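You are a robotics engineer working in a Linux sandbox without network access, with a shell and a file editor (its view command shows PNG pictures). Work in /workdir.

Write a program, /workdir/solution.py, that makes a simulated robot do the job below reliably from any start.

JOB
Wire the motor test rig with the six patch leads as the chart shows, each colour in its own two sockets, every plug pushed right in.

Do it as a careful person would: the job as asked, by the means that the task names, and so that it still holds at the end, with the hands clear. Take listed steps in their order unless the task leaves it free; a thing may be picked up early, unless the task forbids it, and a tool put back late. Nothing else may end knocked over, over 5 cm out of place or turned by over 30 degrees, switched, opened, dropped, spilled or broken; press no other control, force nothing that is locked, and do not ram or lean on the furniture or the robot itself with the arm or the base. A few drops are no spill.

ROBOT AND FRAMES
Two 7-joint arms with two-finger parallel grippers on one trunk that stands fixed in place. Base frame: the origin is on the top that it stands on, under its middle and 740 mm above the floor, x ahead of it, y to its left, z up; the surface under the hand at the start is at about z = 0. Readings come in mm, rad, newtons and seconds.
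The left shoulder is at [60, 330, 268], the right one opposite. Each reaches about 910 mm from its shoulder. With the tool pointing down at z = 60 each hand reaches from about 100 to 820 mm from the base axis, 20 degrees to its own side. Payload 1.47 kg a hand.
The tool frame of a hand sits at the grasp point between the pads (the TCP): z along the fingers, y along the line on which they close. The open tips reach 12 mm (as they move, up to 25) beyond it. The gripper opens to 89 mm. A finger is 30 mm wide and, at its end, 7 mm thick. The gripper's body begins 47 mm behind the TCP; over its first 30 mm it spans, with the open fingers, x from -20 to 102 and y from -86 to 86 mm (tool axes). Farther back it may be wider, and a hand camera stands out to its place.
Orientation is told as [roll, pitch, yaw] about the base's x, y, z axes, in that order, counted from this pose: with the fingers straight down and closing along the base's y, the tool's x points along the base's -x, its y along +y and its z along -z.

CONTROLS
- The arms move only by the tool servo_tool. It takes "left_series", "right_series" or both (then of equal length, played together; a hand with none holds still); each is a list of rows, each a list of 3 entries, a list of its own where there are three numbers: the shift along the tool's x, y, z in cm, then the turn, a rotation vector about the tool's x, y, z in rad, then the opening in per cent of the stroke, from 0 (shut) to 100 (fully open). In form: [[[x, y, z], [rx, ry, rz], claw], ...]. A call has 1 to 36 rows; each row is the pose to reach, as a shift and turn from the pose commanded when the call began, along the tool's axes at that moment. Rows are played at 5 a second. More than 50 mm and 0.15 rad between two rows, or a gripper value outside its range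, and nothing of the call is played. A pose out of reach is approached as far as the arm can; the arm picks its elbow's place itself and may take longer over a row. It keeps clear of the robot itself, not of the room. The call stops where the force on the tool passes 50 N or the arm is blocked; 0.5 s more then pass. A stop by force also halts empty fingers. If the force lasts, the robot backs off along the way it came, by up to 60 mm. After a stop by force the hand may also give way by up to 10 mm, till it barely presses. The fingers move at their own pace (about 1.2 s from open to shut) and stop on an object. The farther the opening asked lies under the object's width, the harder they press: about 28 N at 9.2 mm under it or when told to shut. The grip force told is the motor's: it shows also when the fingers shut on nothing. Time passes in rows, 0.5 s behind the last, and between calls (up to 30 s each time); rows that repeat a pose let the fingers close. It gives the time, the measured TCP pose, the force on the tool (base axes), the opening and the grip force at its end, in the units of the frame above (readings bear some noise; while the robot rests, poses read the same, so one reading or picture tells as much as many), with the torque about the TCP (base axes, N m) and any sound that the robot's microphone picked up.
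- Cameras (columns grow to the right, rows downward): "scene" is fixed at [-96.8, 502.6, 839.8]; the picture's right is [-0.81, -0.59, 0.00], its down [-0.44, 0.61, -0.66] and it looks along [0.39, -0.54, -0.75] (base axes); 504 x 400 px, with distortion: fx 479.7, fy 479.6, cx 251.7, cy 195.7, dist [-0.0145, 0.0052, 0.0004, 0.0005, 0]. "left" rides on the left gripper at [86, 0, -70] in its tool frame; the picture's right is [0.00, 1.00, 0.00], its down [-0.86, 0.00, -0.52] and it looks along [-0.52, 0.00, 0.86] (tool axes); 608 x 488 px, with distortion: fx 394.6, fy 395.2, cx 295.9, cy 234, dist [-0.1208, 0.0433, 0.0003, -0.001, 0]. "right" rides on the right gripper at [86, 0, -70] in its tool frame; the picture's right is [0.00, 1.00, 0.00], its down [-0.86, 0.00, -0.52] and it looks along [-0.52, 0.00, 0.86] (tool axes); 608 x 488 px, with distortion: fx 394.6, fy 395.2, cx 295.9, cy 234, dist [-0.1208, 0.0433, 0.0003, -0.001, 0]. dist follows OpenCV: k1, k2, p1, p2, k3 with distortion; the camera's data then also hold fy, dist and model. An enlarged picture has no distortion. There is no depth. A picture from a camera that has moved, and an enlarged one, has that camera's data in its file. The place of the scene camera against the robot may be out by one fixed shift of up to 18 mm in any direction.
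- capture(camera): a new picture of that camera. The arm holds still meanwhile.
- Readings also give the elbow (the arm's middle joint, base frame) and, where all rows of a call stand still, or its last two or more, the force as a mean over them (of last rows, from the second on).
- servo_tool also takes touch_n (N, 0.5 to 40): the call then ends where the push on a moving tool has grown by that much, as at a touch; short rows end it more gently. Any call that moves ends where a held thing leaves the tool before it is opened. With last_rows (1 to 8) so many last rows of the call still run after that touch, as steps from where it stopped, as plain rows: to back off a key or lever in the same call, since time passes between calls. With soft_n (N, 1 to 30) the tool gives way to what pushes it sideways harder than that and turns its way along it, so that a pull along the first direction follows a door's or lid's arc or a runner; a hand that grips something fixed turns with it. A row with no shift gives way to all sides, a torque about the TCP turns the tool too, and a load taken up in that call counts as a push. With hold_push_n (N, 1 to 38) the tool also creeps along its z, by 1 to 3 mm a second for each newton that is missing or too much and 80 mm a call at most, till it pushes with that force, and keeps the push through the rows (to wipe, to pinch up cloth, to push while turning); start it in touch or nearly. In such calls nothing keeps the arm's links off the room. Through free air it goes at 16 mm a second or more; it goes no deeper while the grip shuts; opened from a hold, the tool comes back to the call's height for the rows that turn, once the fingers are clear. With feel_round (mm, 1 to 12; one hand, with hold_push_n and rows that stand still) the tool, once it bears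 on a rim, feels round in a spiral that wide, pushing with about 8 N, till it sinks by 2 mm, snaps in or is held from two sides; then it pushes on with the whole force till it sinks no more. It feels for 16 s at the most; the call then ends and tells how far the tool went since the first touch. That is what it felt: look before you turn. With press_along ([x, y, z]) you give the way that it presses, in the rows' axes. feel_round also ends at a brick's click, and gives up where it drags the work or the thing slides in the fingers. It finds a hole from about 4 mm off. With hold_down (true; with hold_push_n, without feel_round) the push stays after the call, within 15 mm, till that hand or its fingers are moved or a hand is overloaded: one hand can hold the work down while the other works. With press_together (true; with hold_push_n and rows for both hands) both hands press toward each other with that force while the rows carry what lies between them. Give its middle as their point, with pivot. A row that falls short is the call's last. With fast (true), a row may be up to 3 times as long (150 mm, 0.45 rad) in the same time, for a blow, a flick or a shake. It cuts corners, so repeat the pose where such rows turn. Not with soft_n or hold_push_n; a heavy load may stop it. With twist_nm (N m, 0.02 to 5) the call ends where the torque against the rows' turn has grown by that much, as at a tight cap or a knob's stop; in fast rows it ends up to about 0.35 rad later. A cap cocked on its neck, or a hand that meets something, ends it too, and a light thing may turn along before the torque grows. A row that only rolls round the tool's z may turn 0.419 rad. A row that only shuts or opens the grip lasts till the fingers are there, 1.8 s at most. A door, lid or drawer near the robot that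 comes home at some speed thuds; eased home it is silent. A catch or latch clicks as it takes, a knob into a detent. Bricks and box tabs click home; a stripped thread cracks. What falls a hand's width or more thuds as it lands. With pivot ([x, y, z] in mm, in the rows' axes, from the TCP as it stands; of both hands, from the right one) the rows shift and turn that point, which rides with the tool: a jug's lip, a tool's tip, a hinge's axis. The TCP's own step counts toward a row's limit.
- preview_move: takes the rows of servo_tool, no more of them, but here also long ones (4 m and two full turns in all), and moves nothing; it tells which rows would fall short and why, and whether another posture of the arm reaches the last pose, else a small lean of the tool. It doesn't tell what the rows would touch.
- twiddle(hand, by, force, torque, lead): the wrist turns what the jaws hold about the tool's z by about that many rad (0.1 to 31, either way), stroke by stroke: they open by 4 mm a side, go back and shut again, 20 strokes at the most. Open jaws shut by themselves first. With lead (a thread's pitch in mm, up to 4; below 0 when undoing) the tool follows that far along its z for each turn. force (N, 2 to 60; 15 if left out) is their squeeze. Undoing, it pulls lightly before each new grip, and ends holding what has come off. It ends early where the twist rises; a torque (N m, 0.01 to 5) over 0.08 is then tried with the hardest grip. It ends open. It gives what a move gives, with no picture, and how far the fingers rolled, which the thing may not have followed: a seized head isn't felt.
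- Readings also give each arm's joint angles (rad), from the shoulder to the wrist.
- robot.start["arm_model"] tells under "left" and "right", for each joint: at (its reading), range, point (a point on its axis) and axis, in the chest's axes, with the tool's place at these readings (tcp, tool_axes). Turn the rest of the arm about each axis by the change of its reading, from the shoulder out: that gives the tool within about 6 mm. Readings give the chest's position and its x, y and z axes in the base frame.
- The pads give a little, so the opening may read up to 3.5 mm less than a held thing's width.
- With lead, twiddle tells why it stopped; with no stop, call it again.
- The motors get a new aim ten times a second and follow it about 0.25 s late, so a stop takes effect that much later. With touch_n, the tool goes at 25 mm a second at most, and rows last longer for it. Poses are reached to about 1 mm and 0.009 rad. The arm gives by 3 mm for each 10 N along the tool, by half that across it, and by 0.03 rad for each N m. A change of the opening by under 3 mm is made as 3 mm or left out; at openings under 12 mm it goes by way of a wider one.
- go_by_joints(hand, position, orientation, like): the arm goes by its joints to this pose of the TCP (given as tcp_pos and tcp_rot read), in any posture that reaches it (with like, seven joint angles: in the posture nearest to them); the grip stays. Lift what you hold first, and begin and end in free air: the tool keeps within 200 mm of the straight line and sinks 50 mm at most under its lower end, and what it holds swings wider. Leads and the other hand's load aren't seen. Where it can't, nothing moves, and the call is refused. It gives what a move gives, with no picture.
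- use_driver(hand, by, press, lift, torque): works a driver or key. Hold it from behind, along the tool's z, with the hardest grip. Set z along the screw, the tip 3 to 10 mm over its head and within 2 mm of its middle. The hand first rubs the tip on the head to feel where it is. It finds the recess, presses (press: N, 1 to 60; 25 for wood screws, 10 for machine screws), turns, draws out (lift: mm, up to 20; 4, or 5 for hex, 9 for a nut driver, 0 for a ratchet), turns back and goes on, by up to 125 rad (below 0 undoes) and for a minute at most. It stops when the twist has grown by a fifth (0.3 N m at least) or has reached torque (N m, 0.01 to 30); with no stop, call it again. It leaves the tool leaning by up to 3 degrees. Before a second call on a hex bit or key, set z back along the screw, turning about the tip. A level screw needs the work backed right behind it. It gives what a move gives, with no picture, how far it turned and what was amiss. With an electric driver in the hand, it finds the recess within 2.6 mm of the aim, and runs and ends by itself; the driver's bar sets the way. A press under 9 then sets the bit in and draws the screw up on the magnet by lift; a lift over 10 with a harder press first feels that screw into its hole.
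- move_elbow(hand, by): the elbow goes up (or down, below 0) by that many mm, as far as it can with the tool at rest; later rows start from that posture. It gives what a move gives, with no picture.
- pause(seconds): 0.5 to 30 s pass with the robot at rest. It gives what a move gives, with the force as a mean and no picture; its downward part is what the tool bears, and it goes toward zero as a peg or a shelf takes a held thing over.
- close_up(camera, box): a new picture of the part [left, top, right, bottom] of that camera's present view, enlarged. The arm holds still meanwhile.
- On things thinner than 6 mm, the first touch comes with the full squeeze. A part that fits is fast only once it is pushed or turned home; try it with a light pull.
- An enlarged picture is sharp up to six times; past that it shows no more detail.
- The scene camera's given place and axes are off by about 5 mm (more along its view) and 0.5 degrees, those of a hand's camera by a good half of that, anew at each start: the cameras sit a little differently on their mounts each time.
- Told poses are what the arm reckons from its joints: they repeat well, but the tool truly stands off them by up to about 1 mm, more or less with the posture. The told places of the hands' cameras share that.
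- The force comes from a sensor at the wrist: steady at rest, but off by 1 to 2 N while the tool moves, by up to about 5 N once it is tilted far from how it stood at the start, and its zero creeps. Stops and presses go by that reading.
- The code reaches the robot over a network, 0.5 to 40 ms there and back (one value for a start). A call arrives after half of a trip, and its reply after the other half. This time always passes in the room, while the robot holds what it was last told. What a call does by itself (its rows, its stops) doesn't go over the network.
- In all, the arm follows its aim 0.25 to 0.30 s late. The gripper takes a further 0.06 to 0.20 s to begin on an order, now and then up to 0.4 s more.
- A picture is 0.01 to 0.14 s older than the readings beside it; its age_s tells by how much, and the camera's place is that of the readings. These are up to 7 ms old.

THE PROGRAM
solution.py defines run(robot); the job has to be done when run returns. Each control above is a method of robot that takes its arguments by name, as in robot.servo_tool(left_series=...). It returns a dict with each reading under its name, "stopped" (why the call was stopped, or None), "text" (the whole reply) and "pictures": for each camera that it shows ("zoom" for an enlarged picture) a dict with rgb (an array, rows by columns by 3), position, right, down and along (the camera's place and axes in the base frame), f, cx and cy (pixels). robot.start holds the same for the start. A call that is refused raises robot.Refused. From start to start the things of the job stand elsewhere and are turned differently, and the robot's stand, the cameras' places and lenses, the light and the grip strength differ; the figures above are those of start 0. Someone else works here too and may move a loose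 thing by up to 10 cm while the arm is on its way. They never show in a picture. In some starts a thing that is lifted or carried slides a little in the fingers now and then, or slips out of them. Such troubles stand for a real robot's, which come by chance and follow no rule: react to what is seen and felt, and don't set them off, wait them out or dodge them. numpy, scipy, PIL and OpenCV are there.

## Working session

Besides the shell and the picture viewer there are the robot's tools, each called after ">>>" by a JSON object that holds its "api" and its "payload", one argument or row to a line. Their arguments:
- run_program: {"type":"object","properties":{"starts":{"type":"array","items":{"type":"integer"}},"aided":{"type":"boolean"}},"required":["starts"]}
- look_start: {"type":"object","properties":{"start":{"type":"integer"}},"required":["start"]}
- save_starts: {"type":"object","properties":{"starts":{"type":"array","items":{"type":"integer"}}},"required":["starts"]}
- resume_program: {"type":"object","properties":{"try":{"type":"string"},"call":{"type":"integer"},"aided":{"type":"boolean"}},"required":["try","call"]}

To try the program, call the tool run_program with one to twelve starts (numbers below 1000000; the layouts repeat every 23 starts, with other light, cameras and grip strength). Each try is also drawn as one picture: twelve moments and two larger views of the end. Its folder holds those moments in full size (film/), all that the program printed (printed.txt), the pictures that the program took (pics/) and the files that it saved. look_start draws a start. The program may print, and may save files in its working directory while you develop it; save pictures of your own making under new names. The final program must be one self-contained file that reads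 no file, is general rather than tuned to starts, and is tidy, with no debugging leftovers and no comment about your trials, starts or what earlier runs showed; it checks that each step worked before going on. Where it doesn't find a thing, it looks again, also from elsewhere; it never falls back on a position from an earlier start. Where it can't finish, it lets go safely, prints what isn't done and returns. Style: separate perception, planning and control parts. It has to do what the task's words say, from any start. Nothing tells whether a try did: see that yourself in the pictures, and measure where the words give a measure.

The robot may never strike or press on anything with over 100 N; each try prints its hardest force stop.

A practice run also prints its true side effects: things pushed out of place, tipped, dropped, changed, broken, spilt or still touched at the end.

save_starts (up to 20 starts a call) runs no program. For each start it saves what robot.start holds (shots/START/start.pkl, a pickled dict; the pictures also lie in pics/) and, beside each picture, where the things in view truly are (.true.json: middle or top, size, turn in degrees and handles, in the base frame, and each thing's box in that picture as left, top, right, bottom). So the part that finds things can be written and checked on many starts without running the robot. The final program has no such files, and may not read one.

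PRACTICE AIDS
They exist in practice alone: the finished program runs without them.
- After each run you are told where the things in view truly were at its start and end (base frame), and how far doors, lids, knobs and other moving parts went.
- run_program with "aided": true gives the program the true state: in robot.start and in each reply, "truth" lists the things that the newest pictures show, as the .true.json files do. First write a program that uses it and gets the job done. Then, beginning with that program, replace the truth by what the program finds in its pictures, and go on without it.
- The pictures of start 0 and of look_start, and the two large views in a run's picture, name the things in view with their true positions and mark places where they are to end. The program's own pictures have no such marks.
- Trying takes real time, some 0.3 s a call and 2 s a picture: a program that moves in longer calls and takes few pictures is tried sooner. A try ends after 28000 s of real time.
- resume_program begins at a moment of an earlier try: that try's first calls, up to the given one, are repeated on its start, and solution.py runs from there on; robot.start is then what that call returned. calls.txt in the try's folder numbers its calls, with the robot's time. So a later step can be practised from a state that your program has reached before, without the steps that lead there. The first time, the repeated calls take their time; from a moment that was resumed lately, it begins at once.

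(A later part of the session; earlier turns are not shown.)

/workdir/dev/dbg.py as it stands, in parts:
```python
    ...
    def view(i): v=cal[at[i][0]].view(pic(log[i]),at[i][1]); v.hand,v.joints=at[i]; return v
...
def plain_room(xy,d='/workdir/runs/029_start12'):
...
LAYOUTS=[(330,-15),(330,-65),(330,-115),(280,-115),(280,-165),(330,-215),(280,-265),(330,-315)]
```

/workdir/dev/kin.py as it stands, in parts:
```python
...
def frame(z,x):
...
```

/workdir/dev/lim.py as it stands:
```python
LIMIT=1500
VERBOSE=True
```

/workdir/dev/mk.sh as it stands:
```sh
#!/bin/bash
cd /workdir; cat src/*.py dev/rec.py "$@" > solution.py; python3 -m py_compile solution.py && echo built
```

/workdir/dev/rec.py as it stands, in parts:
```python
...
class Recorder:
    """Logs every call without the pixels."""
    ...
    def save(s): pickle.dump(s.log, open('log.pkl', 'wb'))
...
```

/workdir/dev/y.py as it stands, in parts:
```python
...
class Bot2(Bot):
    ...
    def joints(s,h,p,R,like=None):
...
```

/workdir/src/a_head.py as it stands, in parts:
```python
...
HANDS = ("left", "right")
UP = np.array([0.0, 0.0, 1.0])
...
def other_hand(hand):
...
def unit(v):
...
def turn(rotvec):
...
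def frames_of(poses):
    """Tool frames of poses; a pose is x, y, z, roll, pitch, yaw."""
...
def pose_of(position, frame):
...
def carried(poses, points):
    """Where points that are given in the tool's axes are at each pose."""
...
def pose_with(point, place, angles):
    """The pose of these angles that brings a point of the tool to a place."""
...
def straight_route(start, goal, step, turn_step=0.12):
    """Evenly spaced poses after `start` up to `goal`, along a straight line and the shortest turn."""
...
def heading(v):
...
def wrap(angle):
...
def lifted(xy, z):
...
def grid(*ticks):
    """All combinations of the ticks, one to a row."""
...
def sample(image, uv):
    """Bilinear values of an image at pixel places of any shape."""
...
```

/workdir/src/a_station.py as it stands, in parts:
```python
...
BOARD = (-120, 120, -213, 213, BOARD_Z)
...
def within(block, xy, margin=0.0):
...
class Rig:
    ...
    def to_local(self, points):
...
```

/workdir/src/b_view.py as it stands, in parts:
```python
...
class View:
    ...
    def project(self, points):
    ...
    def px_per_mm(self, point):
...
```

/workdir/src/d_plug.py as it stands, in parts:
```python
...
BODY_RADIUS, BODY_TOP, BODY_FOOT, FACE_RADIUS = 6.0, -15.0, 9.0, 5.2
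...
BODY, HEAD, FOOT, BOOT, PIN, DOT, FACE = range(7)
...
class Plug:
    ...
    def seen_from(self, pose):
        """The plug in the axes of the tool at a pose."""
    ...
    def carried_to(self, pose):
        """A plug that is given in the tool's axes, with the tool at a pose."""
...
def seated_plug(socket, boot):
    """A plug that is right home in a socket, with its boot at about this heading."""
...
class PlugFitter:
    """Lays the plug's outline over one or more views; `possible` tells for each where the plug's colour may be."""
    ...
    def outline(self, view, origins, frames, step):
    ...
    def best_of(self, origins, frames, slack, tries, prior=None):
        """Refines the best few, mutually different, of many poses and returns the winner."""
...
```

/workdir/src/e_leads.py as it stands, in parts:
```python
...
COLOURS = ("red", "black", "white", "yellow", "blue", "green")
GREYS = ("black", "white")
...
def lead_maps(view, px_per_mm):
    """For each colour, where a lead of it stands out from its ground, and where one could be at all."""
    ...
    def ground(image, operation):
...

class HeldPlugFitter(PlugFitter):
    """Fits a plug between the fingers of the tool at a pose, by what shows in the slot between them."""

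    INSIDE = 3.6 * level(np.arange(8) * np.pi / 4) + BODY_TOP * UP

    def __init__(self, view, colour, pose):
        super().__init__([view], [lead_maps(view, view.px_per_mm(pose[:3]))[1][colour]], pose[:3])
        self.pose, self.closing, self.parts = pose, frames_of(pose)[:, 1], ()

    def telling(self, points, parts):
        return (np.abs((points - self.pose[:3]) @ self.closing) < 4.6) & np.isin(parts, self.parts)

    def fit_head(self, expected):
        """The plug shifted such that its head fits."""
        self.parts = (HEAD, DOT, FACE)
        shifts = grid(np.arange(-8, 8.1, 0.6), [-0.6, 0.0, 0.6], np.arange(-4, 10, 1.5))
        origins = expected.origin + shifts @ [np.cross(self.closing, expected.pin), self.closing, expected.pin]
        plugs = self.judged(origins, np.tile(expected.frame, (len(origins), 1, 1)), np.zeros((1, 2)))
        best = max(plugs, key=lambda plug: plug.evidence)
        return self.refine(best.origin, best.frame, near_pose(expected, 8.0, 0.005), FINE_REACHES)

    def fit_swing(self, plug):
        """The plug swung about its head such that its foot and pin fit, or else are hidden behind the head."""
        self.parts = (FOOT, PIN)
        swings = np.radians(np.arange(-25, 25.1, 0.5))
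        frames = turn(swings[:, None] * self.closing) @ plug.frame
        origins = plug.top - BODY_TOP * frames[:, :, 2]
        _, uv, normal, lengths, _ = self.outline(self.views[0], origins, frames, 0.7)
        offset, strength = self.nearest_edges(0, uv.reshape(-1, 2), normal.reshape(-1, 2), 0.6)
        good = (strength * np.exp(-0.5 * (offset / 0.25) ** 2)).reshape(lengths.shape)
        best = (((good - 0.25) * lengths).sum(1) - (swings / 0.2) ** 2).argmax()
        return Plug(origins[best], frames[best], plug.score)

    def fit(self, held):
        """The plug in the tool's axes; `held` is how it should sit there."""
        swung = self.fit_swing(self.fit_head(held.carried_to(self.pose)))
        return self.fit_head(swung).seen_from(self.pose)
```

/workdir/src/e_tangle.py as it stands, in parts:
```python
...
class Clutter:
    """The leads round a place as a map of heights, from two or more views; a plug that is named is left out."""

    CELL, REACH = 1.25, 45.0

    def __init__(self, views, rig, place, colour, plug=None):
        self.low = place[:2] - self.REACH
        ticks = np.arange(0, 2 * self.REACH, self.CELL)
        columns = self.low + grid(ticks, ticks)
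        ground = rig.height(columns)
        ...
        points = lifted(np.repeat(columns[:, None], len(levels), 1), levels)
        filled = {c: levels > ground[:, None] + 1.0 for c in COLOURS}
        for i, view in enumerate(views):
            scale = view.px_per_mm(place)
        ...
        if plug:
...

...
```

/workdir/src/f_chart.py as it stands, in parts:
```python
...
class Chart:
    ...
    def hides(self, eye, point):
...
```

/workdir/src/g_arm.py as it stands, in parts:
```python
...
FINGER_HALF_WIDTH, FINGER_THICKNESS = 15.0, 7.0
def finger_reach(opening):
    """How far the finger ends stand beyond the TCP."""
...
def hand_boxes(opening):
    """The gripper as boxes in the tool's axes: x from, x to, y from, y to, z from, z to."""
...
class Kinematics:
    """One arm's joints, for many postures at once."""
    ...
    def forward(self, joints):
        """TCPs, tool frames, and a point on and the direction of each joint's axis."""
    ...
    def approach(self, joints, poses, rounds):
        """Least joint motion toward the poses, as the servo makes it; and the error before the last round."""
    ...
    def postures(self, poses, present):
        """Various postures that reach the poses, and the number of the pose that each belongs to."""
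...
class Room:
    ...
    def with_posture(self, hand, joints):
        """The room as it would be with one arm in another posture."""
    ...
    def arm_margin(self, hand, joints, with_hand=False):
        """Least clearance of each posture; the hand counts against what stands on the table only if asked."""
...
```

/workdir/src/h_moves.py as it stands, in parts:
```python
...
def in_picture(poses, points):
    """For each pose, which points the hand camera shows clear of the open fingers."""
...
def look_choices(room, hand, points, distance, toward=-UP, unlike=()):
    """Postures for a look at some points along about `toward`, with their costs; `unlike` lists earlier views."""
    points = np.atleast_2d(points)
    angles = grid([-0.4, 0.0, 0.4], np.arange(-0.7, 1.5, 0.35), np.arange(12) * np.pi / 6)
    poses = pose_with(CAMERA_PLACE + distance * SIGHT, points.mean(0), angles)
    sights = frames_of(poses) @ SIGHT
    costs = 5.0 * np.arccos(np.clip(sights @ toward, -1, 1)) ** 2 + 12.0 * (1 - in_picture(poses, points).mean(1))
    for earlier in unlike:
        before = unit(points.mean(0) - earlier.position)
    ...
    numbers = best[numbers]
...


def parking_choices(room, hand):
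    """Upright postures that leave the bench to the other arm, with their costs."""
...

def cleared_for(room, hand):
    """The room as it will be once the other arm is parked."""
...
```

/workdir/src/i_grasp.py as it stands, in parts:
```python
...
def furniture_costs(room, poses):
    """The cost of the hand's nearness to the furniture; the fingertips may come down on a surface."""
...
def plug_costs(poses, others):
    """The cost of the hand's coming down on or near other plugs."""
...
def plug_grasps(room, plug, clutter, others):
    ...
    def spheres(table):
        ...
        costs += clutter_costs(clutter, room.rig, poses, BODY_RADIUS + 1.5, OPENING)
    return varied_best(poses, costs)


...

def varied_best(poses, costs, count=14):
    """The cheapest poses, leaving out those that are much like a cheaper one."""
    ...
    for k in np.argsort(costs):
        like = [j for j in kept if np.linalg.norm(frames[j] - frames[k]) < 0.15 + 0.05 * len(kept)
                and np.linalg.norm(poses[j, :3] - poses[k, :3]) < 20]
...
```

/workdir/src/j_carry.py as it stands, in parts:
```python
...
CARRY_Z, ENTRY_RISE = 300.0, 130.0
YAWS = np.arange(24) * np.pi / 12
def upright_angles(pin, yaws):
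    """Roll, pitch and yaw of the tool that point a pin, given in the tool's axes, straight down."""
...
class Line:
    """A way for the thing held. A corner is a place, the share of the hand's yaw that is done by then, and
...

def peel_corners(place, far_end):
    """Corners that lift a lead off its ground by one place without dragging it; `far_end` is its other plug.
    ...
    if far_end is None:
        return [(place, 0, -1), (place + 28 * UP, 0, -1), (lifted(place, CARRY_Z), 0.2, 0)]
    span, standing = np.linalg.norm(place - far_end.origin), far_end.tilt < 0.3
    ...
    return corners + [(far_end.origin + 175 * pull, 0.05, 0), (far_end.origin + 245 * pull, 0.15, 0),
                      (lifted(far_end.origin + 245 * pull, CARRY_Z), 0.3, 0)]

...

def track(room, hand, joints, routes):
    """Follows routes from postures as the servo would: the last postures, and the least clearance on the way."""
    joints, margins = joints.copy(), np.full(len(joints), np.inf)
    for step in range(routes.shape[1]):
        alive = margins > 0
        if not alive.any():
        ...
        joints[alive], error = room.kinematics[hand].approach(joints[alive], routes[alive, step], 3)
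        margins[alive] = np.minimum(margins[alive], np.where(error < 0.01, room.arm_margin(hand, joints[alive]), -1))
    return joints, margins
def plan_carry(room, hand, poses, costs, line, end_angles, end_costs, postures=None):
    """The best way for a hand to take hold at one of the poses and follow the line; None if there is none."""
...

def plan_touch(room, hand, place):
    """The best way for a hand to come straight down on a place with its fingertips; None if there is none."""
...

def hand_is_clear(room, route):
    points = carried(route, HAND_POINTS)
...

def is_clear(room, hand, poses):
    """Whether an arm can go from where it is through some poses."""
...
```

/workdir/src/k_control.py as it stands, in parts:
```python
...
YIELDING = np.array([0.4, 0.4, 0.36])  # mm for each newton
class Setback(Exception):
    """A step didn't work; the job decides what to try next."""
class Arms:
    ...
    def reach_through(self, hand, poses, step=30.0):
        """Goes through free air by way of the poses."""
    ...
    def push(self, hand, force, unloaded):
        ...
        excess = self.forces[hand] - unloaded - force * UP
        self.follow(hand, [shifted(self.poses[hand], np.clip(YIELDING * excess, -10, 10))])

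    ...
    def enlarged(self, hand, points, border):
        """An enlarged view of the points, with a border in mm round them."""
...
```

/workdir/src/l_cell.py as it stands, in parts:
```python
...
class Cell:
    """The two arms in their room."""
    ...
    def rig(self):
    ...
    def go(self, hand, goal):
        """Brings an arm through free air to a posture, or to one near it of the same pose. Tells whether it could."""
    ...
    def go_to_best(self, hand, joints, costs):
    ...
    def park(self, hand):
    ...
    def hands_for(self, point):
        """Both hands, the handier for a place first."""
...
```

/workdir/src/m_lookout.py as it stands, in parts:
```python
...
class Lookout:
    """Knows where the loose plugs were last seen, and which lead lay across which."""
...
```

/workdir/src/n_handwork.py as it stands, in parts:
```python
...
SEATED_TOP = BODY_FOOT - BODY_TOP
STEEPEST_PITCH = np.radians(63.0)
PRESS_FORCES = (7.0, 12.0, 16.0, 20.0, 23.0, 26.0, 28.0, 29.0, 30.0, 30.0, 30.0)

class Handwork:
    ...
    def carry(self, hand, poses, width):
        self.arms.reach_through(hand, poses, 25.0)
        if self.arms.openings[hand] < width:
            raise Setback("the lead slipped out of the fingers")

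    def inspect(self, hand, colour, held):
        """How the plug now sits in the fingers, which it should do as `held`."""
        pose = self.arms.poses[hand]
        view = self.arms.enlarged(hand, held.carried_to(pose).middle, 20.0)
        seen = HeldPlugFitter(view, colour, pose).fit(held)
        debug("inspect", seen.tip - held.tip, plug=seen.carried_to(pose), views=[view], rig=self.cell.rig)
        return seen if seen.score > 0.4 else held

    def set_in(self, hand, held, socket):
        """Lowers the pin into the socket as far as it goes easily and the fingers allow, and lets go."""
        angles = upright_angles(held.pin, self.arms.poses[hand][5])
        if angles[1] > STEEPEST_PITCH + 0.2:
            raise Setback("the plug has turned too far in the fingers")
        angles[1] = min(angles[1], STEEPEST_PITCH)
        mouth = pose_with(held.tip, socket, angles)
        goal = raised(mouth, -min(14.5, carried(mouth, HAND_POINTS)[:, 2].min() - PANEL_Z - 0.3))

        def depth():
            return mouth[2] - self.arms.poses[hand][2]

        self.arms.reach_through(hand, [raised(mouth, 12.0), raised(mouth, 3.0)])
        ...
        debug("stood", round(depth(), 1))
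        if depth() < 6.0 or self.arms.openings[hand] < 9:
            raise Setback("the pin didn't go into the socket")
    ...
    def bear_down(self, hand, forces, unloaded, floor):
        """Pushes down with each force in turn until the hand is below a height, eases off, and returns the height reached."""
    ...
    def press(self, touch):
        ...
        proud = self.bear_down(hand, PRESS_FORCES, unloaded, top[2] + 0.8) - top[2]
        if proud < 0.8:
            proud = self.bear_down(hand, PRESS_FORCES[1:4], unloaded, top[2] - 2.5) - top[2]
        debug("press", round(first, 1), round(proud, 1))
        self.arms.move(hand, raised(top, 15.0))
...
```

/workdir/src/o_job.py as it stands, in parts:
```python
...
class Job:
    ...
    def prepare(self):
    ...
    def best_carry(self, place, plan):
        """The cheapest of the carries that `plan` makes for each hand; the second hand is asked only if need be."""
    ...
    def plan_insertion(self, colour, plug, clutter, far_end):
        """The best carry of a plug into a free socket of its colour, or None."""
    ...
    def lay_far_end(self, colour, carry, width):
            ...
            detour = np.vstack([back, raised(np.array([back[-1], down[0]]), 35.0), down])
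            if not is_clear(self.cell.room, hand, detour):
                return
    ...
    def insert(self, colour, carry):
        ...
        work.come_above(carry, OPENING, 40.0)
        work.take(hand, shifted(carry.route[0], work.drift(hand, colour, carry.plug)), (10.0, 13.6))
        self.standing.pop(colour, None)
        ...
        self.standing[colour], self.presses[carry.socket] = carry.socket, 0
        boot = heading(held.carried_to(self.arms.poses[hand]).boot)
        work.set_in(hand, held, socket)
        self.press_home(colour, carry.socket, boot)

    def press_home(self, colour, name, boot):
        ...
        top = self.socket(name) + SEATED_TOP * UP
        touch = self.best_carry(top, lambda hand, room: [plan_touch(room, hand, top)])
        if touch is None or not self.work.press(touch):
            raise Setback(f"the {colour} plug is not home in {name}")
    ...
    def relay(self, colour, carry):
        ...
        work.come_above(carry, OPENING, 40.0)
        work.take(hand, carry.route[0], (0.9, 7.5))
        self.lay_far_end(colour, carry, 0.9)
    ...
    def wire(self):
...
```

```bash
cd /workdir; python3 - <<'E'
def sub(f,a,b,n=1):
    s=open(f).read(); assert a in s,(f,a); open(f,'w').write(s.replace(a,b,n))
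s=open('src/j_carry.py').read()
a=s.index('def plan_touch'); b=s.index('def hand_is_clear')
s=s[:a]+'''def plan_touch(room, hand, place, others):
    """The best way for a hand to come straight down on a place with the end of its shut fingers, or else
    slanting, with their lower edge; None if there is none."""
    best, present = None, pose_of(*(part[0] for part in room.kinematics[hand].forward(room.joints[hand][None])[:2]))
    for pitch in (0.0, 0.35, 0.7, -0.35):
        if best is None or best.cost > 2.0:
            angles = grid([0.0], [pitch], YAWS[::2])
            poses = pose_with(np.array([-np.sign(pitch) * FINGER_HALF_WIDTH, 0, finger_reach(0)]), place, angles)
            costs = (furniture_costs(room, poses) + plug_costs(poses, others) + 1.5 * abs(pitch)
                     + 0.15 * np.abs(wrap(poses[:, 5] - present[5])))
            line = Line([(place + height * UP, 0, 1) for height in (0, 15, 30)])
            line.slants[:] = 1
            touch = plan_carry(room, hand, poses, costs, line, poses[:, None, 3:], np.zeros((len(poses), 1)))
            best = touch if best is None or touch and touch.cost < best.cost else best
    return best


'''+s[b:]
s=s.replace("            line.slants[:] = 1\n","")
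open('src/j_carry.py','w').write(s)
sub('src/o_job.py','''        touch = self.best_carry(top, lambda hand, room: [plan_touch(room, hand, top)])
''','''        touch = self.best_carry(top, lambda hand, room: [plan_touch(room, hand, top, list(self.seated.values()))])
''')
sub('src/e_tangle.py','''        filled = {c: levels > ground[:, None] + 1.0 for c in COLOURS}
''','''        printed = within(BOARD, rig.to_local(lifted(columns, 0)), 4)
        filled = {c: (levels > ground[:, None] + 1.0) & ~(printed[:, None] & (c in GREYS)) for c in COLOURS}
''')
sub('src/e_tangle.py','''from two or more views; a plug that is named is left out."""''','''from two or more views. A plug that is named is left out,
    and so are black and white on the rig's panels, which are printed in them."""''')
sub('src/i_grasp.py','''    return varied_best(poses, costs)
''','''    return varied_best(poses, costs, 14 if plug.tilt > 0.5 else 36)
''')
sub('src/i_grasp.py','def varied_best(poses, costs, count=14)','def varied_best(poses, costs, count)')
sub('src/i_grasp.py','0.15 + 0.05 * len(kept)','min(0.15 + 0.05 * len(kept), 0.7)')
E
cat >> dev/dbg.py <<'E'
WIRING={'red':('+12 V','IN'),'black':('0 V','GROUND'),'white':('PULSE','SPEED'),'yellow':('POWER','OUT'),'blue':('OUT A','PLUS'),'green':('OUT B','MINUS')}
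def fake_job(xy):
    room=plain_room(xy); cell=Cell.__new__(Cell); cell.room=room; cell.parked=set(HANDS); cell.rng=np.random.default_rng(0)
    cell.arms=types.SimpleNamespace(kinematics=room.kinematics,joints=room.joints)
    j=Job.__new__(Job); j.cell=cell; j.arms=cell.arms; j.wiring=WIRING; j.lookout=Lookout(cell); j.seated={}; j.standing={}; j.failed_grasps=[]; j.failed_landings=[]; j.tries=dict.fromkeys(COLOURS,0)
    return j
E
cat > /tmp/t.py <<'E'
exec(open('/workdir/dev/dbg.py').read())
p=np.array([0,0,0,0,.5,0.]); print(carried(p,np.array([[-15,0,24],[15,0,24.]])))
rng=np.random.default_rng(0)
for xy in [LAYOUTS[k] for k in (0,3,4,6,7)]:
    j=fake_job(xy); room=j.cell.room; out=[]; o2=[]; t0=time.time()
    for n,s in room.rig.sockets.items():
        t=j.best_carry(s,lambda h,room:[plan_touch(room,h,s+24*UP,[])])
        out.append('-' if t is None else '%s%.1f/%.1f'%(t.hand[0],t.cost,t.route[0][4]))
    t1=time.time()
    for n,s in room.rig.sockets.items():
        if n in('GROUND','SPEED','OUT B','OUT A','PLUS','MINUS'):
            c=next(c for c in WIRING if n in WIRING[c]); t=j.plan_insertion(c,seated_plug(s,rng.uniform(0,6.3)),None,None)
            o2.append(n+':'+('-' if t is None else '%s%.1f>%s'%(t.hand[0],t.cost,t.socket)))
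    print(xy,*out,round(t1-t0)); print('   ',*o2,round(time.time()-t1),flush=True)
E
python3 /tmp/t.py
```

```text
[[  1.66   0.   -28.25]
 [-24.67   0.   -13.87]]
(330, -15) l0.2/0.0 l0.2/0.0 l0.2/0.0 l0.2/0.0 r0.1/0.0 r0.2/0.0 l0.2/0.0 r0.1/0.0 l0.2/0.0 r0.1/0.0 r0.3/0.0 r0.2/0.0 1
    GROUND:l1.0>0 V SPEED:r1.8>SPEED OUT B:r1.2>MINUS OUT A:r2.1>OUT A PLUS:r2.1>OUT A MINUS:r1.4>MINUS 29
(280, -115) l0.2/0.0 l0.2/0.0 l0.2/0.0 r0.2/0.0 r0.2/0.0 r0.7/0.3 r0.2/0.0 r0.4/0.0 r0.2/0.0 r0.2/0.0 r1.6/0.7 r0.7/0.3 1
    GROUND:r1.4>GROUND SPEED:r1.0>SPEED OUT B:r2.1>MINUS OUT A:r2.1>OUT A PLUS:r3.2>OUT A MINUS:r2.1>OUT B 28
(280, -165) r0.2/0.0 r0.2/0.0 r0.2/0.0 r0.2/0.0 r1.4/0.0 r1.1/0.3 r0.2/0.0 r1.2/0.0 r0.2/0.0 r0.2/0.0 r1.7/0.7 r0.7/0.3 2
    GROUND:r1.5>GROUND SPEED:r2.1>SPEED OUT B:r2.2>MINUS OUT A:r2.9>PLUS PLUS:r3.7>OUT A MINUS:r1.6>MINUS 24
(280, -265) r0.3/0.0 r0.2/0.0 r0.2/0.0 r1.0/0.3 r1.4/0.7 r1.8/0.7 r1.1/0.0 r0.8/0.3 r0.2/0.0 r0.2/0.0 r1.7/0.3 r1.0/0.0 1
    GROUND:r1.7>GROUND SPEED:r1.7>SPEED OUT B:- OUT A:r1.8>PLUS PLUS:r2.8>OUT A MINUS:r1.3>MINUS 24
(330, -315) r0.3/0.0 r0.2/0.0 r0.2/0.0 r0.8/0.3 r0.8/0.3 r0.7/0.3 r0.4/0.0 r0.4/0.0 r0.2/0.0 r0.2/0.0 r0.4/0.0 r0.2/0.0 1
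    GROUND:r1.5>0 V SPEED:r0.7>SPEED OUT B:r2.1>OUT B OUT A:r1.4>PLUS PLUS:r1.8>PLUS MINUS:r1.1>MINUS 28
```

```bash
cd /workdir; cp src/e_leads.py /tmp/e_leads_old.py; python3 - <<'E'
def sub(f,a,b,n=1):
    s=open(f).read(); assert a in s,(f,a); open(f,'w').write(s.replace(a,b,n))
s=open('src/e_leads.py').read()
s=s[:s.index('class HeldPlugFitter')]+'''class HeldPlugFitter(PlugFitter):
    """Fits a plug between the fingers of the tool at a pose, by what shows of it in a view from the side."""

    INSIDE = grid([-3.5, 0, 3.5], [-3.5, 0, 3.5], [-12, -6, 0, 4, 7.5])

    def __init__(self, view, colour, pose):
        super().__init__([view], [lead_maps(view, view.px_per_mm(pose[:3]))[1][colour]], pose[:3])
        self.pose, self.tool = pose, frames_of(pose)

    def shown(self, points):
        """Which points no finger hides."""
        eye = (self.views[0].position - self.pose[:3]) @ self.tool
        rays = (points - self.pose[:3]) @ self.tool - eye
        fingers = hand_boxes(2 * BODY_RADIUS)[:10]
        shown = np.ones(points.shape[:-1], bool)
        for box in fingers[fingers[:, 2] * eye[1] > 0]:
            a, b = (box[0::2] - 0.7 - eye) / rays, (box[1::2] + 0.7 - eye) / rays
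            shown &= np.minimum(a, b).max(-1) > np.maximum(a, b).min(-1)
        return shown

    def telling(self, points, parts):
        return np.isin(parts, (BODY, HEAD, FOOT, PIN)) & self.shown(points)

    def colour_share(self, origins, frames):
        points = self.INSIDE @ frames.transpose(0, 2, 1) + origins[:, None]
        shown = self.shown(points)
        return ((sample(self.possible[0], self.views[0].project(points)) * shown).sum(1) + 1) / (shown.sum(1) + 1.5)

    def fit(self, held):
        """The plug in the tool's axes; `held` is how it should sit there."""
        expected, closing = held.carried_to(self.pose), self.tool[:, 1]

        def between_pads(origin, frame):
            return np.r_[(origin - self.pose[:3]) @ closing / 0.1, frame[:, 2] @ closing / 0.005,
                         frame[:, 1] @ expected.boot / 0.1]

        across, along, swing = grid(np.arange(-10.5, 11, 1.5), np.arange(-6, 13, 2), np.radians(np.arange(-35, 36, 5))).T
        origins = expected.origin + np.c_[across, along] @ [np.cross(closing, expected.pin), expected.pin]
        frames = turn(swing[:, None] * closing) @ expected.frame
        return self.best_of(origins, frames, 1.5, 8, between_pads).seen_from(self.pose)
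'''
open('src/e_leads.py','w').write(s)
sub('src/h_moves.py','''along about `toward`, with their costs; `unlike` lists earlier views."""''','''along about `toward`, or one of several such ways, with their costs;
    `unlike` lists earlier views."""''')
sub('src/h_moves.py','np.arange(-0.7, 1.5, 0.35)','np.arange(-1.05, 1.8, 0.35)')
sub('src/h_moves.py','''    costs = 5.0 * np.arccos(np.clip(sights @ toward, -1, 1)) ** 2 + 12.0 * (1 - in_picture(poses, points).mean(1))
''','''    askew = np.arccos(np.clip(sights @ np.atleast_2d(toward).T, -1, 1)).min(1)
    costs = 5.0 * askew ** 2 + 12.0 * (1 - in_picture(poses, points).mean(1))
''')
sub('src/h_moves.py','''def parking_choices''','''def side_look_choices(room, hand, plug, closing):
    """Postures for a look at a plug in the other hand, about along the line on which its fingers close."""
    options = [look_choices(room, hand, [plug.tip, plug.tip - 10 * plug.pin], distance, [unit(side * closing - 0.45 * UP)])
               for distance in (260.0, 380.0) for side in (1, -1)]
    return np.vstack([joints for joints, _ in options]), np.concatenate([costs for _, costs in options])


def parking_choices''')
s=open('src/h_moves.py').read()
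s=s.replace('''along about `toward`, or one of several such ways, with their costs;
    `unlike` lists earlier views."""''','''along about `toward`, with their costs; `unlike` lists earlier views."""''')
s=s.replace('''    askew = np.arccos(np.clip(sights @ np.atleast_2d(toward).T, -1, 1)).min(1)
    costs = 5.0 * askew ** 2 + 12.0 * (1 - in_picture(poses, points).mean(1))
''','''    costs = 5.0 * np.arccos(np.clip(sights @ toward, -1, 1)) ** 2 + 12.0 * (1 - in_picture(poses, points).mean(1))
''').replace('[unit(side * closing - 0.45 * UP)]','unit(side * closing - 0.45 * UP)')
open('src/h_moves.py','w').write(s)
sub('src/j_carry.py','''def peel_corners''','''def aloft(point):
    """A place high above a point, but not too close to the robot."""
    return np.array([max(point[0], 260.0), point[1], CARRY_Z])


def peel_corners''')
sub('src/j_carry.py','(lifted(place, CARRY_Z), 0.2, 0)]','((place + aloft(place)) / 2, 0, -0.7), (aloft(place), 0.2, 0)]')
sub('src/j_carry.py','(lifted(far_end.origin + 245 * pull, CARRY_Z), 0.3, 0)','(aloft(far_end.origin + 245 * pull), 0.3, 0)')
E
cat > /tmp/t.py <<'E'
exec(open('/workdir/dev/dbg.py').read())
rng=np.random.default_rng(0)
for xy in [LAYOUTS[k] for k in (0,3,6,7)]:
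    j=fake_job(xy); room=j.cell.room; t0=time.time()
    for n in ('PULSE','+12 V','GROUND','IN','OUT','OUT B','PLUS','MINUS'):
        s=room.rig.sockets[n]; out=[]
        for k in range(12):
            h=j.cell.hands_for(s)[0] if k%4 else j.cell.hands_for(s)[1]
            held=Plug(np.array([0,0,22.]),turn([0,-0.8,0]))
            pose=pose_with(held.tip,s+28*UP,upright_angles(held.pin,k*np.pi/6+0.1))
            q,_=room.kinematics[h].postures(pose[None],room.joints[h]); r=cleared_for(room,h)
            if not len(q): continue
            m=r.arm_margin(h,q)
            if m.max()<10: continue
            r2=r.with_posture(h,q[m.argmax()]); o=other_hand(h)
            qq,c=side_look_choices(r2,o,held.carried_to(pose),frames_of(pose)[:,1])
            if not np.isfinite(c).any(): out.append(h[0]+'-'); continue
            eye=r2.kinematics[o].spheres(qq[c.argmin()][None])[0,17]; d=unit(s-eye)
            out.append('%s%.0f(%.0f)'%(h[0],c.min(),np.degrees(np.arccos(abs(d@frames_of(pose)[:,1])))))
        print(xy,n,*out,round(time.time()-t0),flush=True)
E
python3 /tmp/t.py
```

```text
(330, -15) PULSE r2(19) l1(36) l1(35) l1(38) r2(38) l2(33) l4(50) l2(37) 3
(330, -15) +12 V r2(19) l1(36) l1(49) l2(19) r3(49) l1(36) l1(38) l2(52) r2(53) l4(50) l4(22) l2(35) 6
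(330, -15) GROUND r2(19) l1(36) l1(35) l1(37) r3(35) l2(36) l1(36) l1(17) r2(38) l3(58) l3(37) l4(35) 11
(330, -15) IN r2(19) l1(37) l1(49) l2(52) r4(62) l1(36) l2(43) l2(52) r3(58) l4(21) l4(19) l2(35) 14
(330, -15) OUT l1(36) r2(38) r3(21) r5(16) l2(53) r2(37) r1(33) r2(35) l2(50) r1(37) r2(44) r2(36) 18
(330, -15) OUT B l1(35) r3(43) r6(58) r2(35) l1(37) r1(33) r1(33) r2(38) r2(36) r2(36) 21
(330, -15) PLUS l2(37) r3(43) r4(40) r2(37) l1(35) r1(33) r2(36) r2(17) 23
(330, -15) MINUS l1(37) r2(38) r3(21) r3(19) l2(49) r2(49) r2(44) r2(38) r2(36) 26
(280, -115) PULSE r3(21) l1(36) l1(35) l2(37) l1(38) r2(14) l2(52) l4(37) l3(35) 3
(280, -115) +12 V r2(19) l1(36) l1(49) l2(49) r2(49) l1(36) l1(38) l2(52) r2(53) l5(43) l4(33) l2(21) 6
(280, -115) GROUND l2(21) r5(52) r4(37) r2(35) l1(37) r2(33) r2(38) r2(36) 9
(280, -115) IN l1(36) r2(38) r5(17) r6(58) l2(53) r2(37) r2(36) r2(37) l2(36) r2(37) r2(37) r2(38) 12
(280, -115) OUT l1(36) r2(38) r5(31) r5(17) l2(53) r2(37) r2(44) r3(43) r2(36) 15
(280, -115) OUT B l2(38) r5(31) r4(40) r2(35) l1(35) r1(33) r2(36) r2(19) 18
(280, -115) PLUS l2(49) r4(52) r3(36) r4(19) r2(38) r2(36) r2(17) 20
(280, -115) MINUS l1(37) r3(31) r7(36) r15(53) l2(49) r3(53) r2(36) r2(36) 23
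(280, -265) PULSE l1(14) r6(53) r5(42) r2(37) l1(35) r2(35) r2(37) r2(38) r3(38) 3
(280, -265) +12 V l1(36) r2(43) r6(42) r5(14) l2(49) r3(22) r2(19) r2(35) r2(37) r3(53) r2(38) 6
(280, -265) GROUND l1(33) r4(31) r3(36) r2(35) l1(36) r2(35) r2(38) r2(38) 8
(280, -265) IN l1(36) r3(19) r5(31) r13(39) l2(38) r2(37) r2(44) r2(43) r2(38) 11
(280, -265) OUT r3(19) r5(31) r15(53) l1(36) r3(53) r3(43) r2(36) 13
(280, -265) OUT B r3(42) r2(14) r6(31) r2(38) r2(36) r2(36) 15
(280, -265) PLUS r5(31) r17(32) r3(47) r2(38) r2(36) r2(17) 17
(280, -265) MINUS r3(31) r- r- r7(54) r2(36) r2(36) 19
(330, -315) PULSE l1(33) r3(58) r4(54) r2(37) l1(35) r2(35) r2(38) r2(36) 3
(330, -315) +12 V l1(36) r2(43) r5(31) r4(17) l2(49) r3(22) r2(35) r2(35) r2(44) r3(44) r2(38) 6
(330, -315) GROUND l1(36) r4(31) r5(36) r5(36) l2(35) r2(38) r2(38) r2(36) 9
(330, -315) IN r2(16) r2(16) r4(31) l1(36) r2(37) r2(36) r2(37) r3(43) r3(43) r2(38) 12
(330, -315) OUT r2(17) r4(21) r20(58) l1(36) r2(33) r2(37) r7(54) r3(43) r2(36) 15
(330, -315) OUT B r3(31) r16(33) r6(36) r2(38) r2(36) r2(36) 17
(330, -315) PLUS r4(31) r19(50) r3(47) r- r2(36) r2(17) 19
(330, -315) MINUS r3(19) r17(50) r- r3(44) r14(66) r2(36) r2(36) 21
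```

```bash
cd /workdir; python3 - <<'E'
def sub(f,a,b,n=1):
    s=open(f).read(); assert a in s,(f,a); open(f,'w').write(s.replace(a,b,n))
sub('src/j_carry.py','def hand_is_clear','''def plan_showing(room, hand, pose, held):
    """A pose near the present one in which to show a held plug to the other hand's camera: (cost, pose), or None."""
    best = None
    for spin in (0.0, 0.5, -0.5, 1.0, -1.0, 1.5, -1.5):
        showing = pose_with(held.tip, held.carried_to(pose).tip + 12 * UP, pose[3:] + spin * UP)
        route = straight_route(pose, showing, 30.0)
        joints, margins = track(room, hand, room.joints[hand][None], route[None])
        if (best is None or best[0] > 4.5) and margins[0] > 3 and hand_is_clear(room, route):
            costs = side_look_choices(room.with_posture(hand, joints[0]), other_hand(hand), held, showing)[1]
            option = (costs.min(initial=np.inf) + abs(spin), showing)
            best = option if best is None or option[0] < best[0] else best
    return best


def hand_is_clear''')
s=open('src/h_moves.py').read()
a=s.index('def side_look_choices'); b=s.index('def parking_choices')
s=s[:a]+'''def side_look_choices(room, hand, held, pose):
    """Postures for a look at the plug that the other hand holds at a pose, about along the line on which it closes."""
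    plug, closing = held.carried_to(pose), frames_of(pose)[:, 1]
    options = [look_choices(room, hand, [plug.tip, plug.tip - 10 * plug.pin], distance, unit(side * closing - 0.45 * UP))
               for distance in (260.0, 380.0) for side in (1, -1)]
    return np.vstack([joints for joints, _ in options]), np.concatenate([costs for _, costs in options])


'''+s[b:]
open('src/h_moves.py','w').write(s)
s=open('src/n_handwork.py').read()
a=s.index('    def inspect'); b=s.index('        if angles[1] > STEEP')
s=s[:a]+'''    def inspect(self, hand, colour, held):
        """How the plug now sits in the fingers, which it should do as `held`: the other hand looks from the side."""
        cell, other = self.cell, other_hand(hand)
        cost, showing = plan_showing(cell.room, hand, self.arms.poses[hand], held) or (np.inf, None)
        if cost > 10.0:
            debug("inspect none", cost)
            return held
        self.carry(hand, [showing], PLUG_WIDTHS[0])
        pose = self.arms.poses[hand]
        cell.go_to_best(other, *side_look_choices(cell.room, other, held, pose))
        view = self.arms.enlarged(other, held.carried_to(pose).origin + 6 * held.carried_to(pose).pin, 36.0)
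        cell.park(other)
        seen = HeldPlugFitter(view, colour, pose).fit(held)
        debug("inspect", round(cost, 1), (seen.tip - held.tip) @ np.c_[np.cross([0, 1, 0], held.pin), held.pin], plug=seen.carried_to(pose), views=[view], rig=self.cell.rig, dump=(colour, held, pose, seen))
        return seen if seen.score > 0.35 else held

    def set_in(self, hand, held, socket, yaw):
        """Lowers the pin into the socket as far as it goes easily and the fingers allow, and lets go."""
        angles = upright_angles(held.pin, yaw)
'''+s[b:]
s=s.replace('STEEPEST_PITCH = ','PLUG_WIDTHS, CABLE_WIDTHS = (10.0, 13.6), (0.9, 7.5)\nSTEEPEST_PITCH = ',1).replace('openings[hand] < 9:','openings[hand] < PLUG_WIDTHS[0]:')
open('src/n_handwork.py','w').write(s)
s=open('src/o_job.py').read()
s=s.replace('(10.0, 13.6))','PLUG_WIDTHS)').replace(', 9.0)',', PLUG_WIDTHS[0])').replace('(0.9, 7.5))','CABLE_WIDTHS)').replace(', 0.9)',', CABLE_WIDTHS[0])')
s=s.replace('''        boot = heading(held.carried_to(self.arms.poses[hand]).boot)
        work.set_in(hand, held, socket)
        self.press_home(colour, carry.socket, boot)
''','''        work.set_in(hand, held, socket, carry.route[-1][5])
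        self.press_home(colour, carry.socket, heading(carry.held.carried_to(carry.route[-1]).boot))
''')
open('src/o_job.py','w').write(s)
E
cat > dev/main.py <<'E'
import traceback, sys, types, io, os
_sol=sys.modules['sol']=types.ModuleType('sol')
for _k,_v in list(globals().items()):
    if isinstance(_v,type) and _v.__module__==Plug.__module__ and _v is not Plug: _v.__module__='sol'; setattr(_sol,_k,_v)
Plug.__module__='sol'; _sol.Plug=Plug
class _P(pickle.Pickler):
    def persistent_id(s,o): return 'robot' if isinstance(o,(Recorder,View)) else None
def _dump(name,obj):
    with open(f'{name}{len(_R[0].log)-1:04d}.pkl','wb') as f: _P(f).dump(obj)
_R=[None]; _n=[0]; _out=open('dbg.txt','w')
def print(*a,**k): _out.write(' '.join(map(str,a))+'\n'); _out.flush()
def debug(*a, plug=None, views=(), rig=None, dump=None):
    r=_R[0]; extra=''
    if dump is not None: _dump(a[0],dump)
    if plug is None and len(views):
        _n[0]+=1; cv2.imwrite(f'd{_n[0]:03d}_{a[0]}.jpg',cv2.resize(views[0].rgb[...,::-1],(400,320),interpolation=cv2.INTER_AREA)); extra=f'd{_n[0]:03d}'
    if plug is not None:
        _n[0]+=1; ims=[]
        for v in views:
            im=v.rgb[...,::-1].copy(); _,uv,n,l,parts=PlugFitter.outline(PlugFitter.__new__(PlugFitter),v,plug.origin[None],plug.frame[None],1.0)
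            for p,w in zip(uv[0],l[0]):
                if w>0: cv2.circle(im,(int(round(p[0])),int(round(p[1]))),2,(0,255,0),-1)
            ims.append(cv2.resize(im,(400,320),interpolation=cv2.INTER_AREA))
        cv2.imwrite(f'd{_n[0]:03d}_{a[0]}.jpg',np.hstack(ims))
        extra=f"d{_n[0]:03d} at {rig.to_local(plug.origin).round(1)} tilt {np.degrees(plug.tilt):.0f} boot {np.degrees(np.arcsin(plug.boot[2])):.0f} score {plug.score:.2f}"
    print(f"[{len(r.log)-1} {r.clock():.0f}s]",*[np.round(x,2) if isinstance(x,np.ndarray) else x for x in a],extra)
Recorder.clock=lambda s: next(e[2]['clock'] for e in s.log[::-1] if not isinstance(e[2],str) and 'clock' in e[2])
_enl=Arms.enlarged
def _e(s,*a): s.last_view=_enl(s,*a); return s.last_view
Arms.enlarged=_e
_pi=Job.plan_insertion
def _p(s,*a):
    _dump('plan',(s,a)); c=_pi(s,*a); debug('plan','-' if c is None else round(c.cost,1)); return c
Job.plan_insertion=_p
def run(robot):
    r=_R[0]=Recorder(robot); job=None; t0=time.time()
    try:
        job=Job(r); job.prepare()
        pickle.dump((job.cell.rig.place,{h:c.errors for h,c in job.arms.calibrations.items()}),open('cal2.pkl','wb'))
        adv=job.step
        def limited():
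            return adv() if r.clock()<LIMIT else False
        job.step=limited; job.wire()
        for h in HANDS: job.cell.park(h)
    except BaseException: print(traceback.format_exc()[-900:])
    end=f'END {len(job.seated) if job else None} checked {len(job.checked) if job else None} sim {round(r.clock())} real {round(time.time()-t0)} cpu {round(time.process_time())}'
    print(end); sys.stdout.write(end+'\n'); r.save()
E
cat >> dev/dbg.py <<'E'
class _U(pickle.Unpickler):
    def persistent_load(s,p): return None
def undump(f): return _U(open(f,'rb')).load()
E
printf 'LIMIT=1000\nVERBOSE=False\n' > dev/lim.py; dev/mk.sh dev/main.py dev/lim.py; python3 - <<'E'
import pickle,numpy as np
np.set_printoptions(precision=2,suppress=True,linewidth=200)
for s in (0,14):
    L=pickle.load(open(f'/workdir/runs/029_start{s}/log.pkl','rb'))
    for i,(n,kw,e) in enumerate(L):
        if not isinstance(e,str) and e.get('stopped') and 'as much as was asked' not in e['stopped']:
            h='left' if 'left' in e['stopped'] else 'right'
            print(s,i,n,{k:v for k,v in kw.items() if 'series' not in k},e['stopped'][:150],e[h+'_tcp_pos'],e[h+'_ft_force'])
L=pickle.load(open(f'/workdir/runs/029_start0/log.pkl','rb'))
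for i in range(76,83): 
    n,kw,e=L[i]; print(i,n,e.get('left_tcp_pos'),e.get('left_tcp_rot'),e.get('left_joint angles'),e.get('left_ft_force'))
E
```

```text
built
0 119 servo_tool {'hold_push_n': 10.0, 'feel_round': 4.0, 'press_along': [-0.8141818821378303, 2.21539878707544e-05, 0.5806099054508982]} stopped in row 3 (right hand): it sank and bears again, or is held from two sides; the commanded pose is now the measured one [309.0, -189.5, 80.3] [-0.1, 0.3, 0.6]
0 311 servo_tool {} stopped in row 1 (right hand): the force on the tool passed its limit at 50 N (the readings are from after the stop); the commanded pose is now the me [296.7, 36.3, 90.2] [-0.9, -0.6, 0.6]
0 451 servo_tool {'hold_push_n': 10.0, 'feel_round': 4.0, 'press_along': [-0.8746556583882709, -1.8892801098457923e-05, 0.48474475643625375]} stopped in row 3 (right hand): it sank and bears again, or is held from two sides; the commanded pose is now the measured one [373.0, -42.9, 70.7] [-0.3, 0.1, 0.7]
0 685 servo_tool {'hold_push_n': 10.0, 'feel_round': 4.0, 'press_along': [-0.5150501324026164, -1.7982289203244406e-06, 0.8571600557123586]} stopped in row 3 (right hand): it sank and bears again, or is held from two sides; the commanded pose is now the measured one [312.6, -189.2, 78.5] [-0.6, 0.7, 0.6]
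0 730 servo_tool {} stopped in row 5 (right hand): the held thing left the tool; the commanded pose is now the measured one [246.7, 565.0, 564.7] [-1.2, -1.4, 0.8]
0 824 servo_tool {} stopped in row 1 (left hand): the force on the tool passed its limit at 50 N (the readings are from after the stop); the commanded pose is now the mea [301.4, 139.7, 90.2] [-1.2, -1.6, 1.4]
14 87 servo_tool {'hold_push_n': 10.0, 'feel_round': 4.0, 'press_along': [-0.5807118628524501, -4.878797925655931e-07, 0.8141091648803614]} stopped in row 3 (right hand): it sank and bears again, or is held from two sides; the commanded pose is now the measured one [292.4, -252.1, 78.8] [0.0, -0.1, 0.7]
14 195 servo_tool {'hold_push_n': 10.0, 'feel_round': 4.0, 'press_along': [0.05240644249203287, 2.4251715298132664e-06, 0.9986258382294381]} stopped in row 3 (right hand): it sank and bears again, or is held from two sides; the commanded pose is now the measured one [304.3, -265.1, 83.6] [-0.2, -0.2, 1.8]
14 563 servo_tool {} stopped in row 1 (right hand): the force on the tool passed its limit at 50 N (the readings are from after the stop); the commanded pose is now the me [299.5, -366.7, 92.5] [-0.5, 0.0, 3.0]
14 597 servo_tool {} stopped in row 1 (right hand): the force on the tool passed its limit at 50 N (the readings are from after the stop); the commanded pose is now the me [299.5, -366.2, 92.4] [-0.9, 0.7, 4.2]
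14 602 servo_tool {} stopped in row 1 (right hand): the force on the tool passed its limit at 50 N (the readings are from after the stop); the commanded pose is now the me [299.5, -366.5, 92.4] [-0.6, -0.3, 3.3]
14 716 servo_tool {'hold_push_n': 10.0, 'feel_round': 4.0, 'press_along': [-0.7372765146487046, -9.568065699461226e-06, 0.6755911047785563]} stopped in row 3 (right hand): it sank and bears again, or is held from two sides; the commanded pose is now the measured one [265.6, -383.5, 72.3] [-0.8, -0.2, 0.6]
14 976 servo_tool {'hold_push_n': 10.0, 'feel_round': 4.0, 'press_along': [-0.8241269505068727, -5.459222349735171e-06, 0.5664051283475805]} stopped in row 3 (right hand): it sank and bears again, or is held from two sides; the commanded pose is now the measured one [248.4, -348.1, 75.9] [0.0, 0.3, 0.1]
76 servo_tool [241.5, 295.5, 328.6] [0.003, -0.002, 0.663] [0.052, -1.033, 0.072, 2.498, 0.058, 1.676, -2.384] [0.1, 0.1, -0.2]
77 servo_tool [281.9, 143.7, 286.2] [-0.007, 0.0, -0.787] [1.367, -0.768, -0.49, 2.433, -0.33, 1.421, -2.876] [0.3, 0.0, -0.1]
78 servo_tool [323.3, 99.9, 198.8] [0.004, 0.007, -0.785] [1.436, -0.469, -0.658, 2.482, -0.325, 1.072, -2.934] [-0.1, 0.2, 0.0]
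79 close_up None None None None
80 servo_tool [282.7, 60.1, 199.2] [-0.006, 0.0, -0.787] [1.45, -0.436, -0.532, 2.492, -0.243, 1.044, -2.843] [0.0, 0.0, -0.2]
81 close_up None None None None
82 servo_tool [388.0, 30.5, 121.8] [0.005, 0.689, -0.78] [3.06, -1.272, -1.677, 1.442, -0.873, 2.089, -2.498] [-1.7, 1.0, 1.8]
```

```bash
cd /workdir; cat > /tmp/t.py <<'E'
exec(open('/workdir/dev/dbg.py').read())
tot=0
for s in (0,6,12,14):
    L=pickle.load(open(f'/workdir/runs/029_start{s}/log.pkl','rb')); K={h:Kinematics(L[0][2],h) for h in HANDS}; last=L[0][2]
    if s==0: print(K['left'].limits.T)
    for i,(n,kw,e) in enumerate(L):
        if isinstance(e,str) or 'left_tcp_pos' not in e: continue
        if n=='servo_tool' and not e['stopped']:
            h='left' if 'left_series' in kw else 'right'; q=np.array(last[h+'_joint angles'])[None]; rows=kw[h+'_series']
            t,f,_,_=K[h].forward(q); q0=q[0].copy(); lo=9
            for sh,sp,_ in rows:
                q,err=K[h].approach(q,pose_of(t[0]+f[0]@np.array(sh)*10,f[0]@turn(sp))[None],3)
                fr=np.minimum(q[0]-K[h].limits[:,0],K[h].limits[:,1]-q[0])
                if fr.min()<lo: lo=fr.min(); jj=fr.argmin()+1
            d=np.abs(q[0]-e[h+'_joint angles']).max(); tot+=1
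            if d>0.25: print(s,i,h[0],len(rows),'%.2f'%d,'lim J%d %.2f'%(jj,lo),q0,q[0],np.array(e[h+'_joint angles']))
        last=e
print(tot)
E
python3 /tmp/t.py
```

```text
[[-3.05 -2.02 -3.05 -0.05 -3.05 -1.66 -3.05]
 [ 3.05  2.06  3.05  3.16  3.05  3.11  3.05]]
0 76 l 22 2.60 lim J4 0.28 [-0.93  0.56  1.31  2.4  -0.94  1.34 -0.63] [-1.71  1.36  2.67  2.44 -0.5   1.98 -1.37] [ 0.05 -1.03  0.07  2.5   0.06  1.68 -2.38]
0 77 l 22 0.79 lim J7 -0.24 [ 0.05 -1.03  0.07  2.5   0.06  1.68 -2.38] [ 0.58 -0.66  0.09  2.44  0.06  1.36 -3.29] [ 1.37 -0.77 -0.49  2.43 -0.33  1.42 -2.88]
0 82 l 9 2.14 lim J7 -0.37 [ 1.45 -0.44 -0.53  2.49 -0.24  1.04 -2.84] [ 1.17  0.87 -0.63  1.31  0.3   1.88 -3.43] [ 3.06 -1.27 -1.68  1.44 -0.87  2.09 -2.5 ]
0 367 l 22 0.39 lim J4 0.51 [ 0.5   0.89  0.71  1.35 -0.63  1.5  -0.42] [-0.63  0.79  1.5   2.65  0.58 -0.41 -1.41] [-0.62  0.68  1.4   2.69  0.2  -0.38 -1.03]
1840
```

```bash
cd /workdir; python3 - <<'E'
def sub(f,a,b,n=1):
    s=open(f).read(); assert a in s,(f,a); open(f,'w').write(s.replace(a,b,n))
sub('src/j_carry.py','''def track(room, hand, joints, routes):
    """Follows routes from postures as the servo would: the last postures, and the least clearance on the way."""''','''def track(room, hand, joints, routes, least=0.0):
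    """Follows routes from postures as the servo would, while the clearance is above `least`: the last postures,
    and the least clearance on the way."""''')
sub('src/j_carry.py','alive = margins > 0','alive = margins > least')
sub('src/j_carry.py','joints[alive]), -1))','joints[alive]), -np.inf))')
s=open('src/j_carry.py').read()
s=s[:s.index('def is_clear')]+'''def arm_can_follow(room, hand, poses, least):
    """Whether an arm keeps a clearance above `least` on its way from where it is through some poses."""
    route = np.vstack([poses[:1]] + [straight_route(a, b, 45.0) for a, b in itertools.pairwise(poses)])
    return track(room, hand, room.joints[hand][None], route[None], least)[1][0] > least
'''
open('src/j_carry.py','w').write(s)
sub('src/o_job.py','if not is_clear(self.cell.room, hand, detour):','if not (arm_can_follow(self.cell.room, hand, detour, 3.0) and hand_is_clear(self.cell.room, detour)):')
sub('src/n_handwork.py','''        self.arms.reach_through(hand, poses, 25.0)
        if self.arms.openings[hand] < width:
            raise Setback("the lead slipped out of the fingers")
''','''        for first in range(0, len(poses), 6):
            if not arm_can_follow(self.cell.room, hand, poses[first:], -12.0):
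                raise Setback(f"the {hand} arm has no room to go on")
            self.arms.reach_through(hand, poses[first:first + 6], 25.0)
            if self.arms.openings[hand] < width:
                raise Setback("the lead slipped out of the fingers")
''')
sub('src/k_control.py','np.clip(YIELDING * excess, -10, 10))])','np.clip(YIELDING * excess, -3.5, [3.5, 3.5, 10.0]))])')
sub('src/n_handwork.py','(7.0, 12.0, 16.0, 20.0, 23.0, 26.0, 28.0, 29.0, 30.0, 30.0, 30.0)','(7.0, 12.0, 16.0, 19.0, 21.0, 23.0, 25.0, 27.0, 29.0, 30.0, 30.0, 30.0)')
sub('src/n_handwork.py','''        if proud < 0.8:
            proud = self.bear_down(hand, PRESS_FORCES[1:4], unloaded, top[2] - 2.5) - top[2]
''','''        if proud < 0.8:
            proud = self.bear_down(hand, (10.0, 16.0), unloaded, top[2] - 2.5) - top[2]
''')
E
dev/mk.sh dev/main.py dev/lim.py
```

```text
built
```

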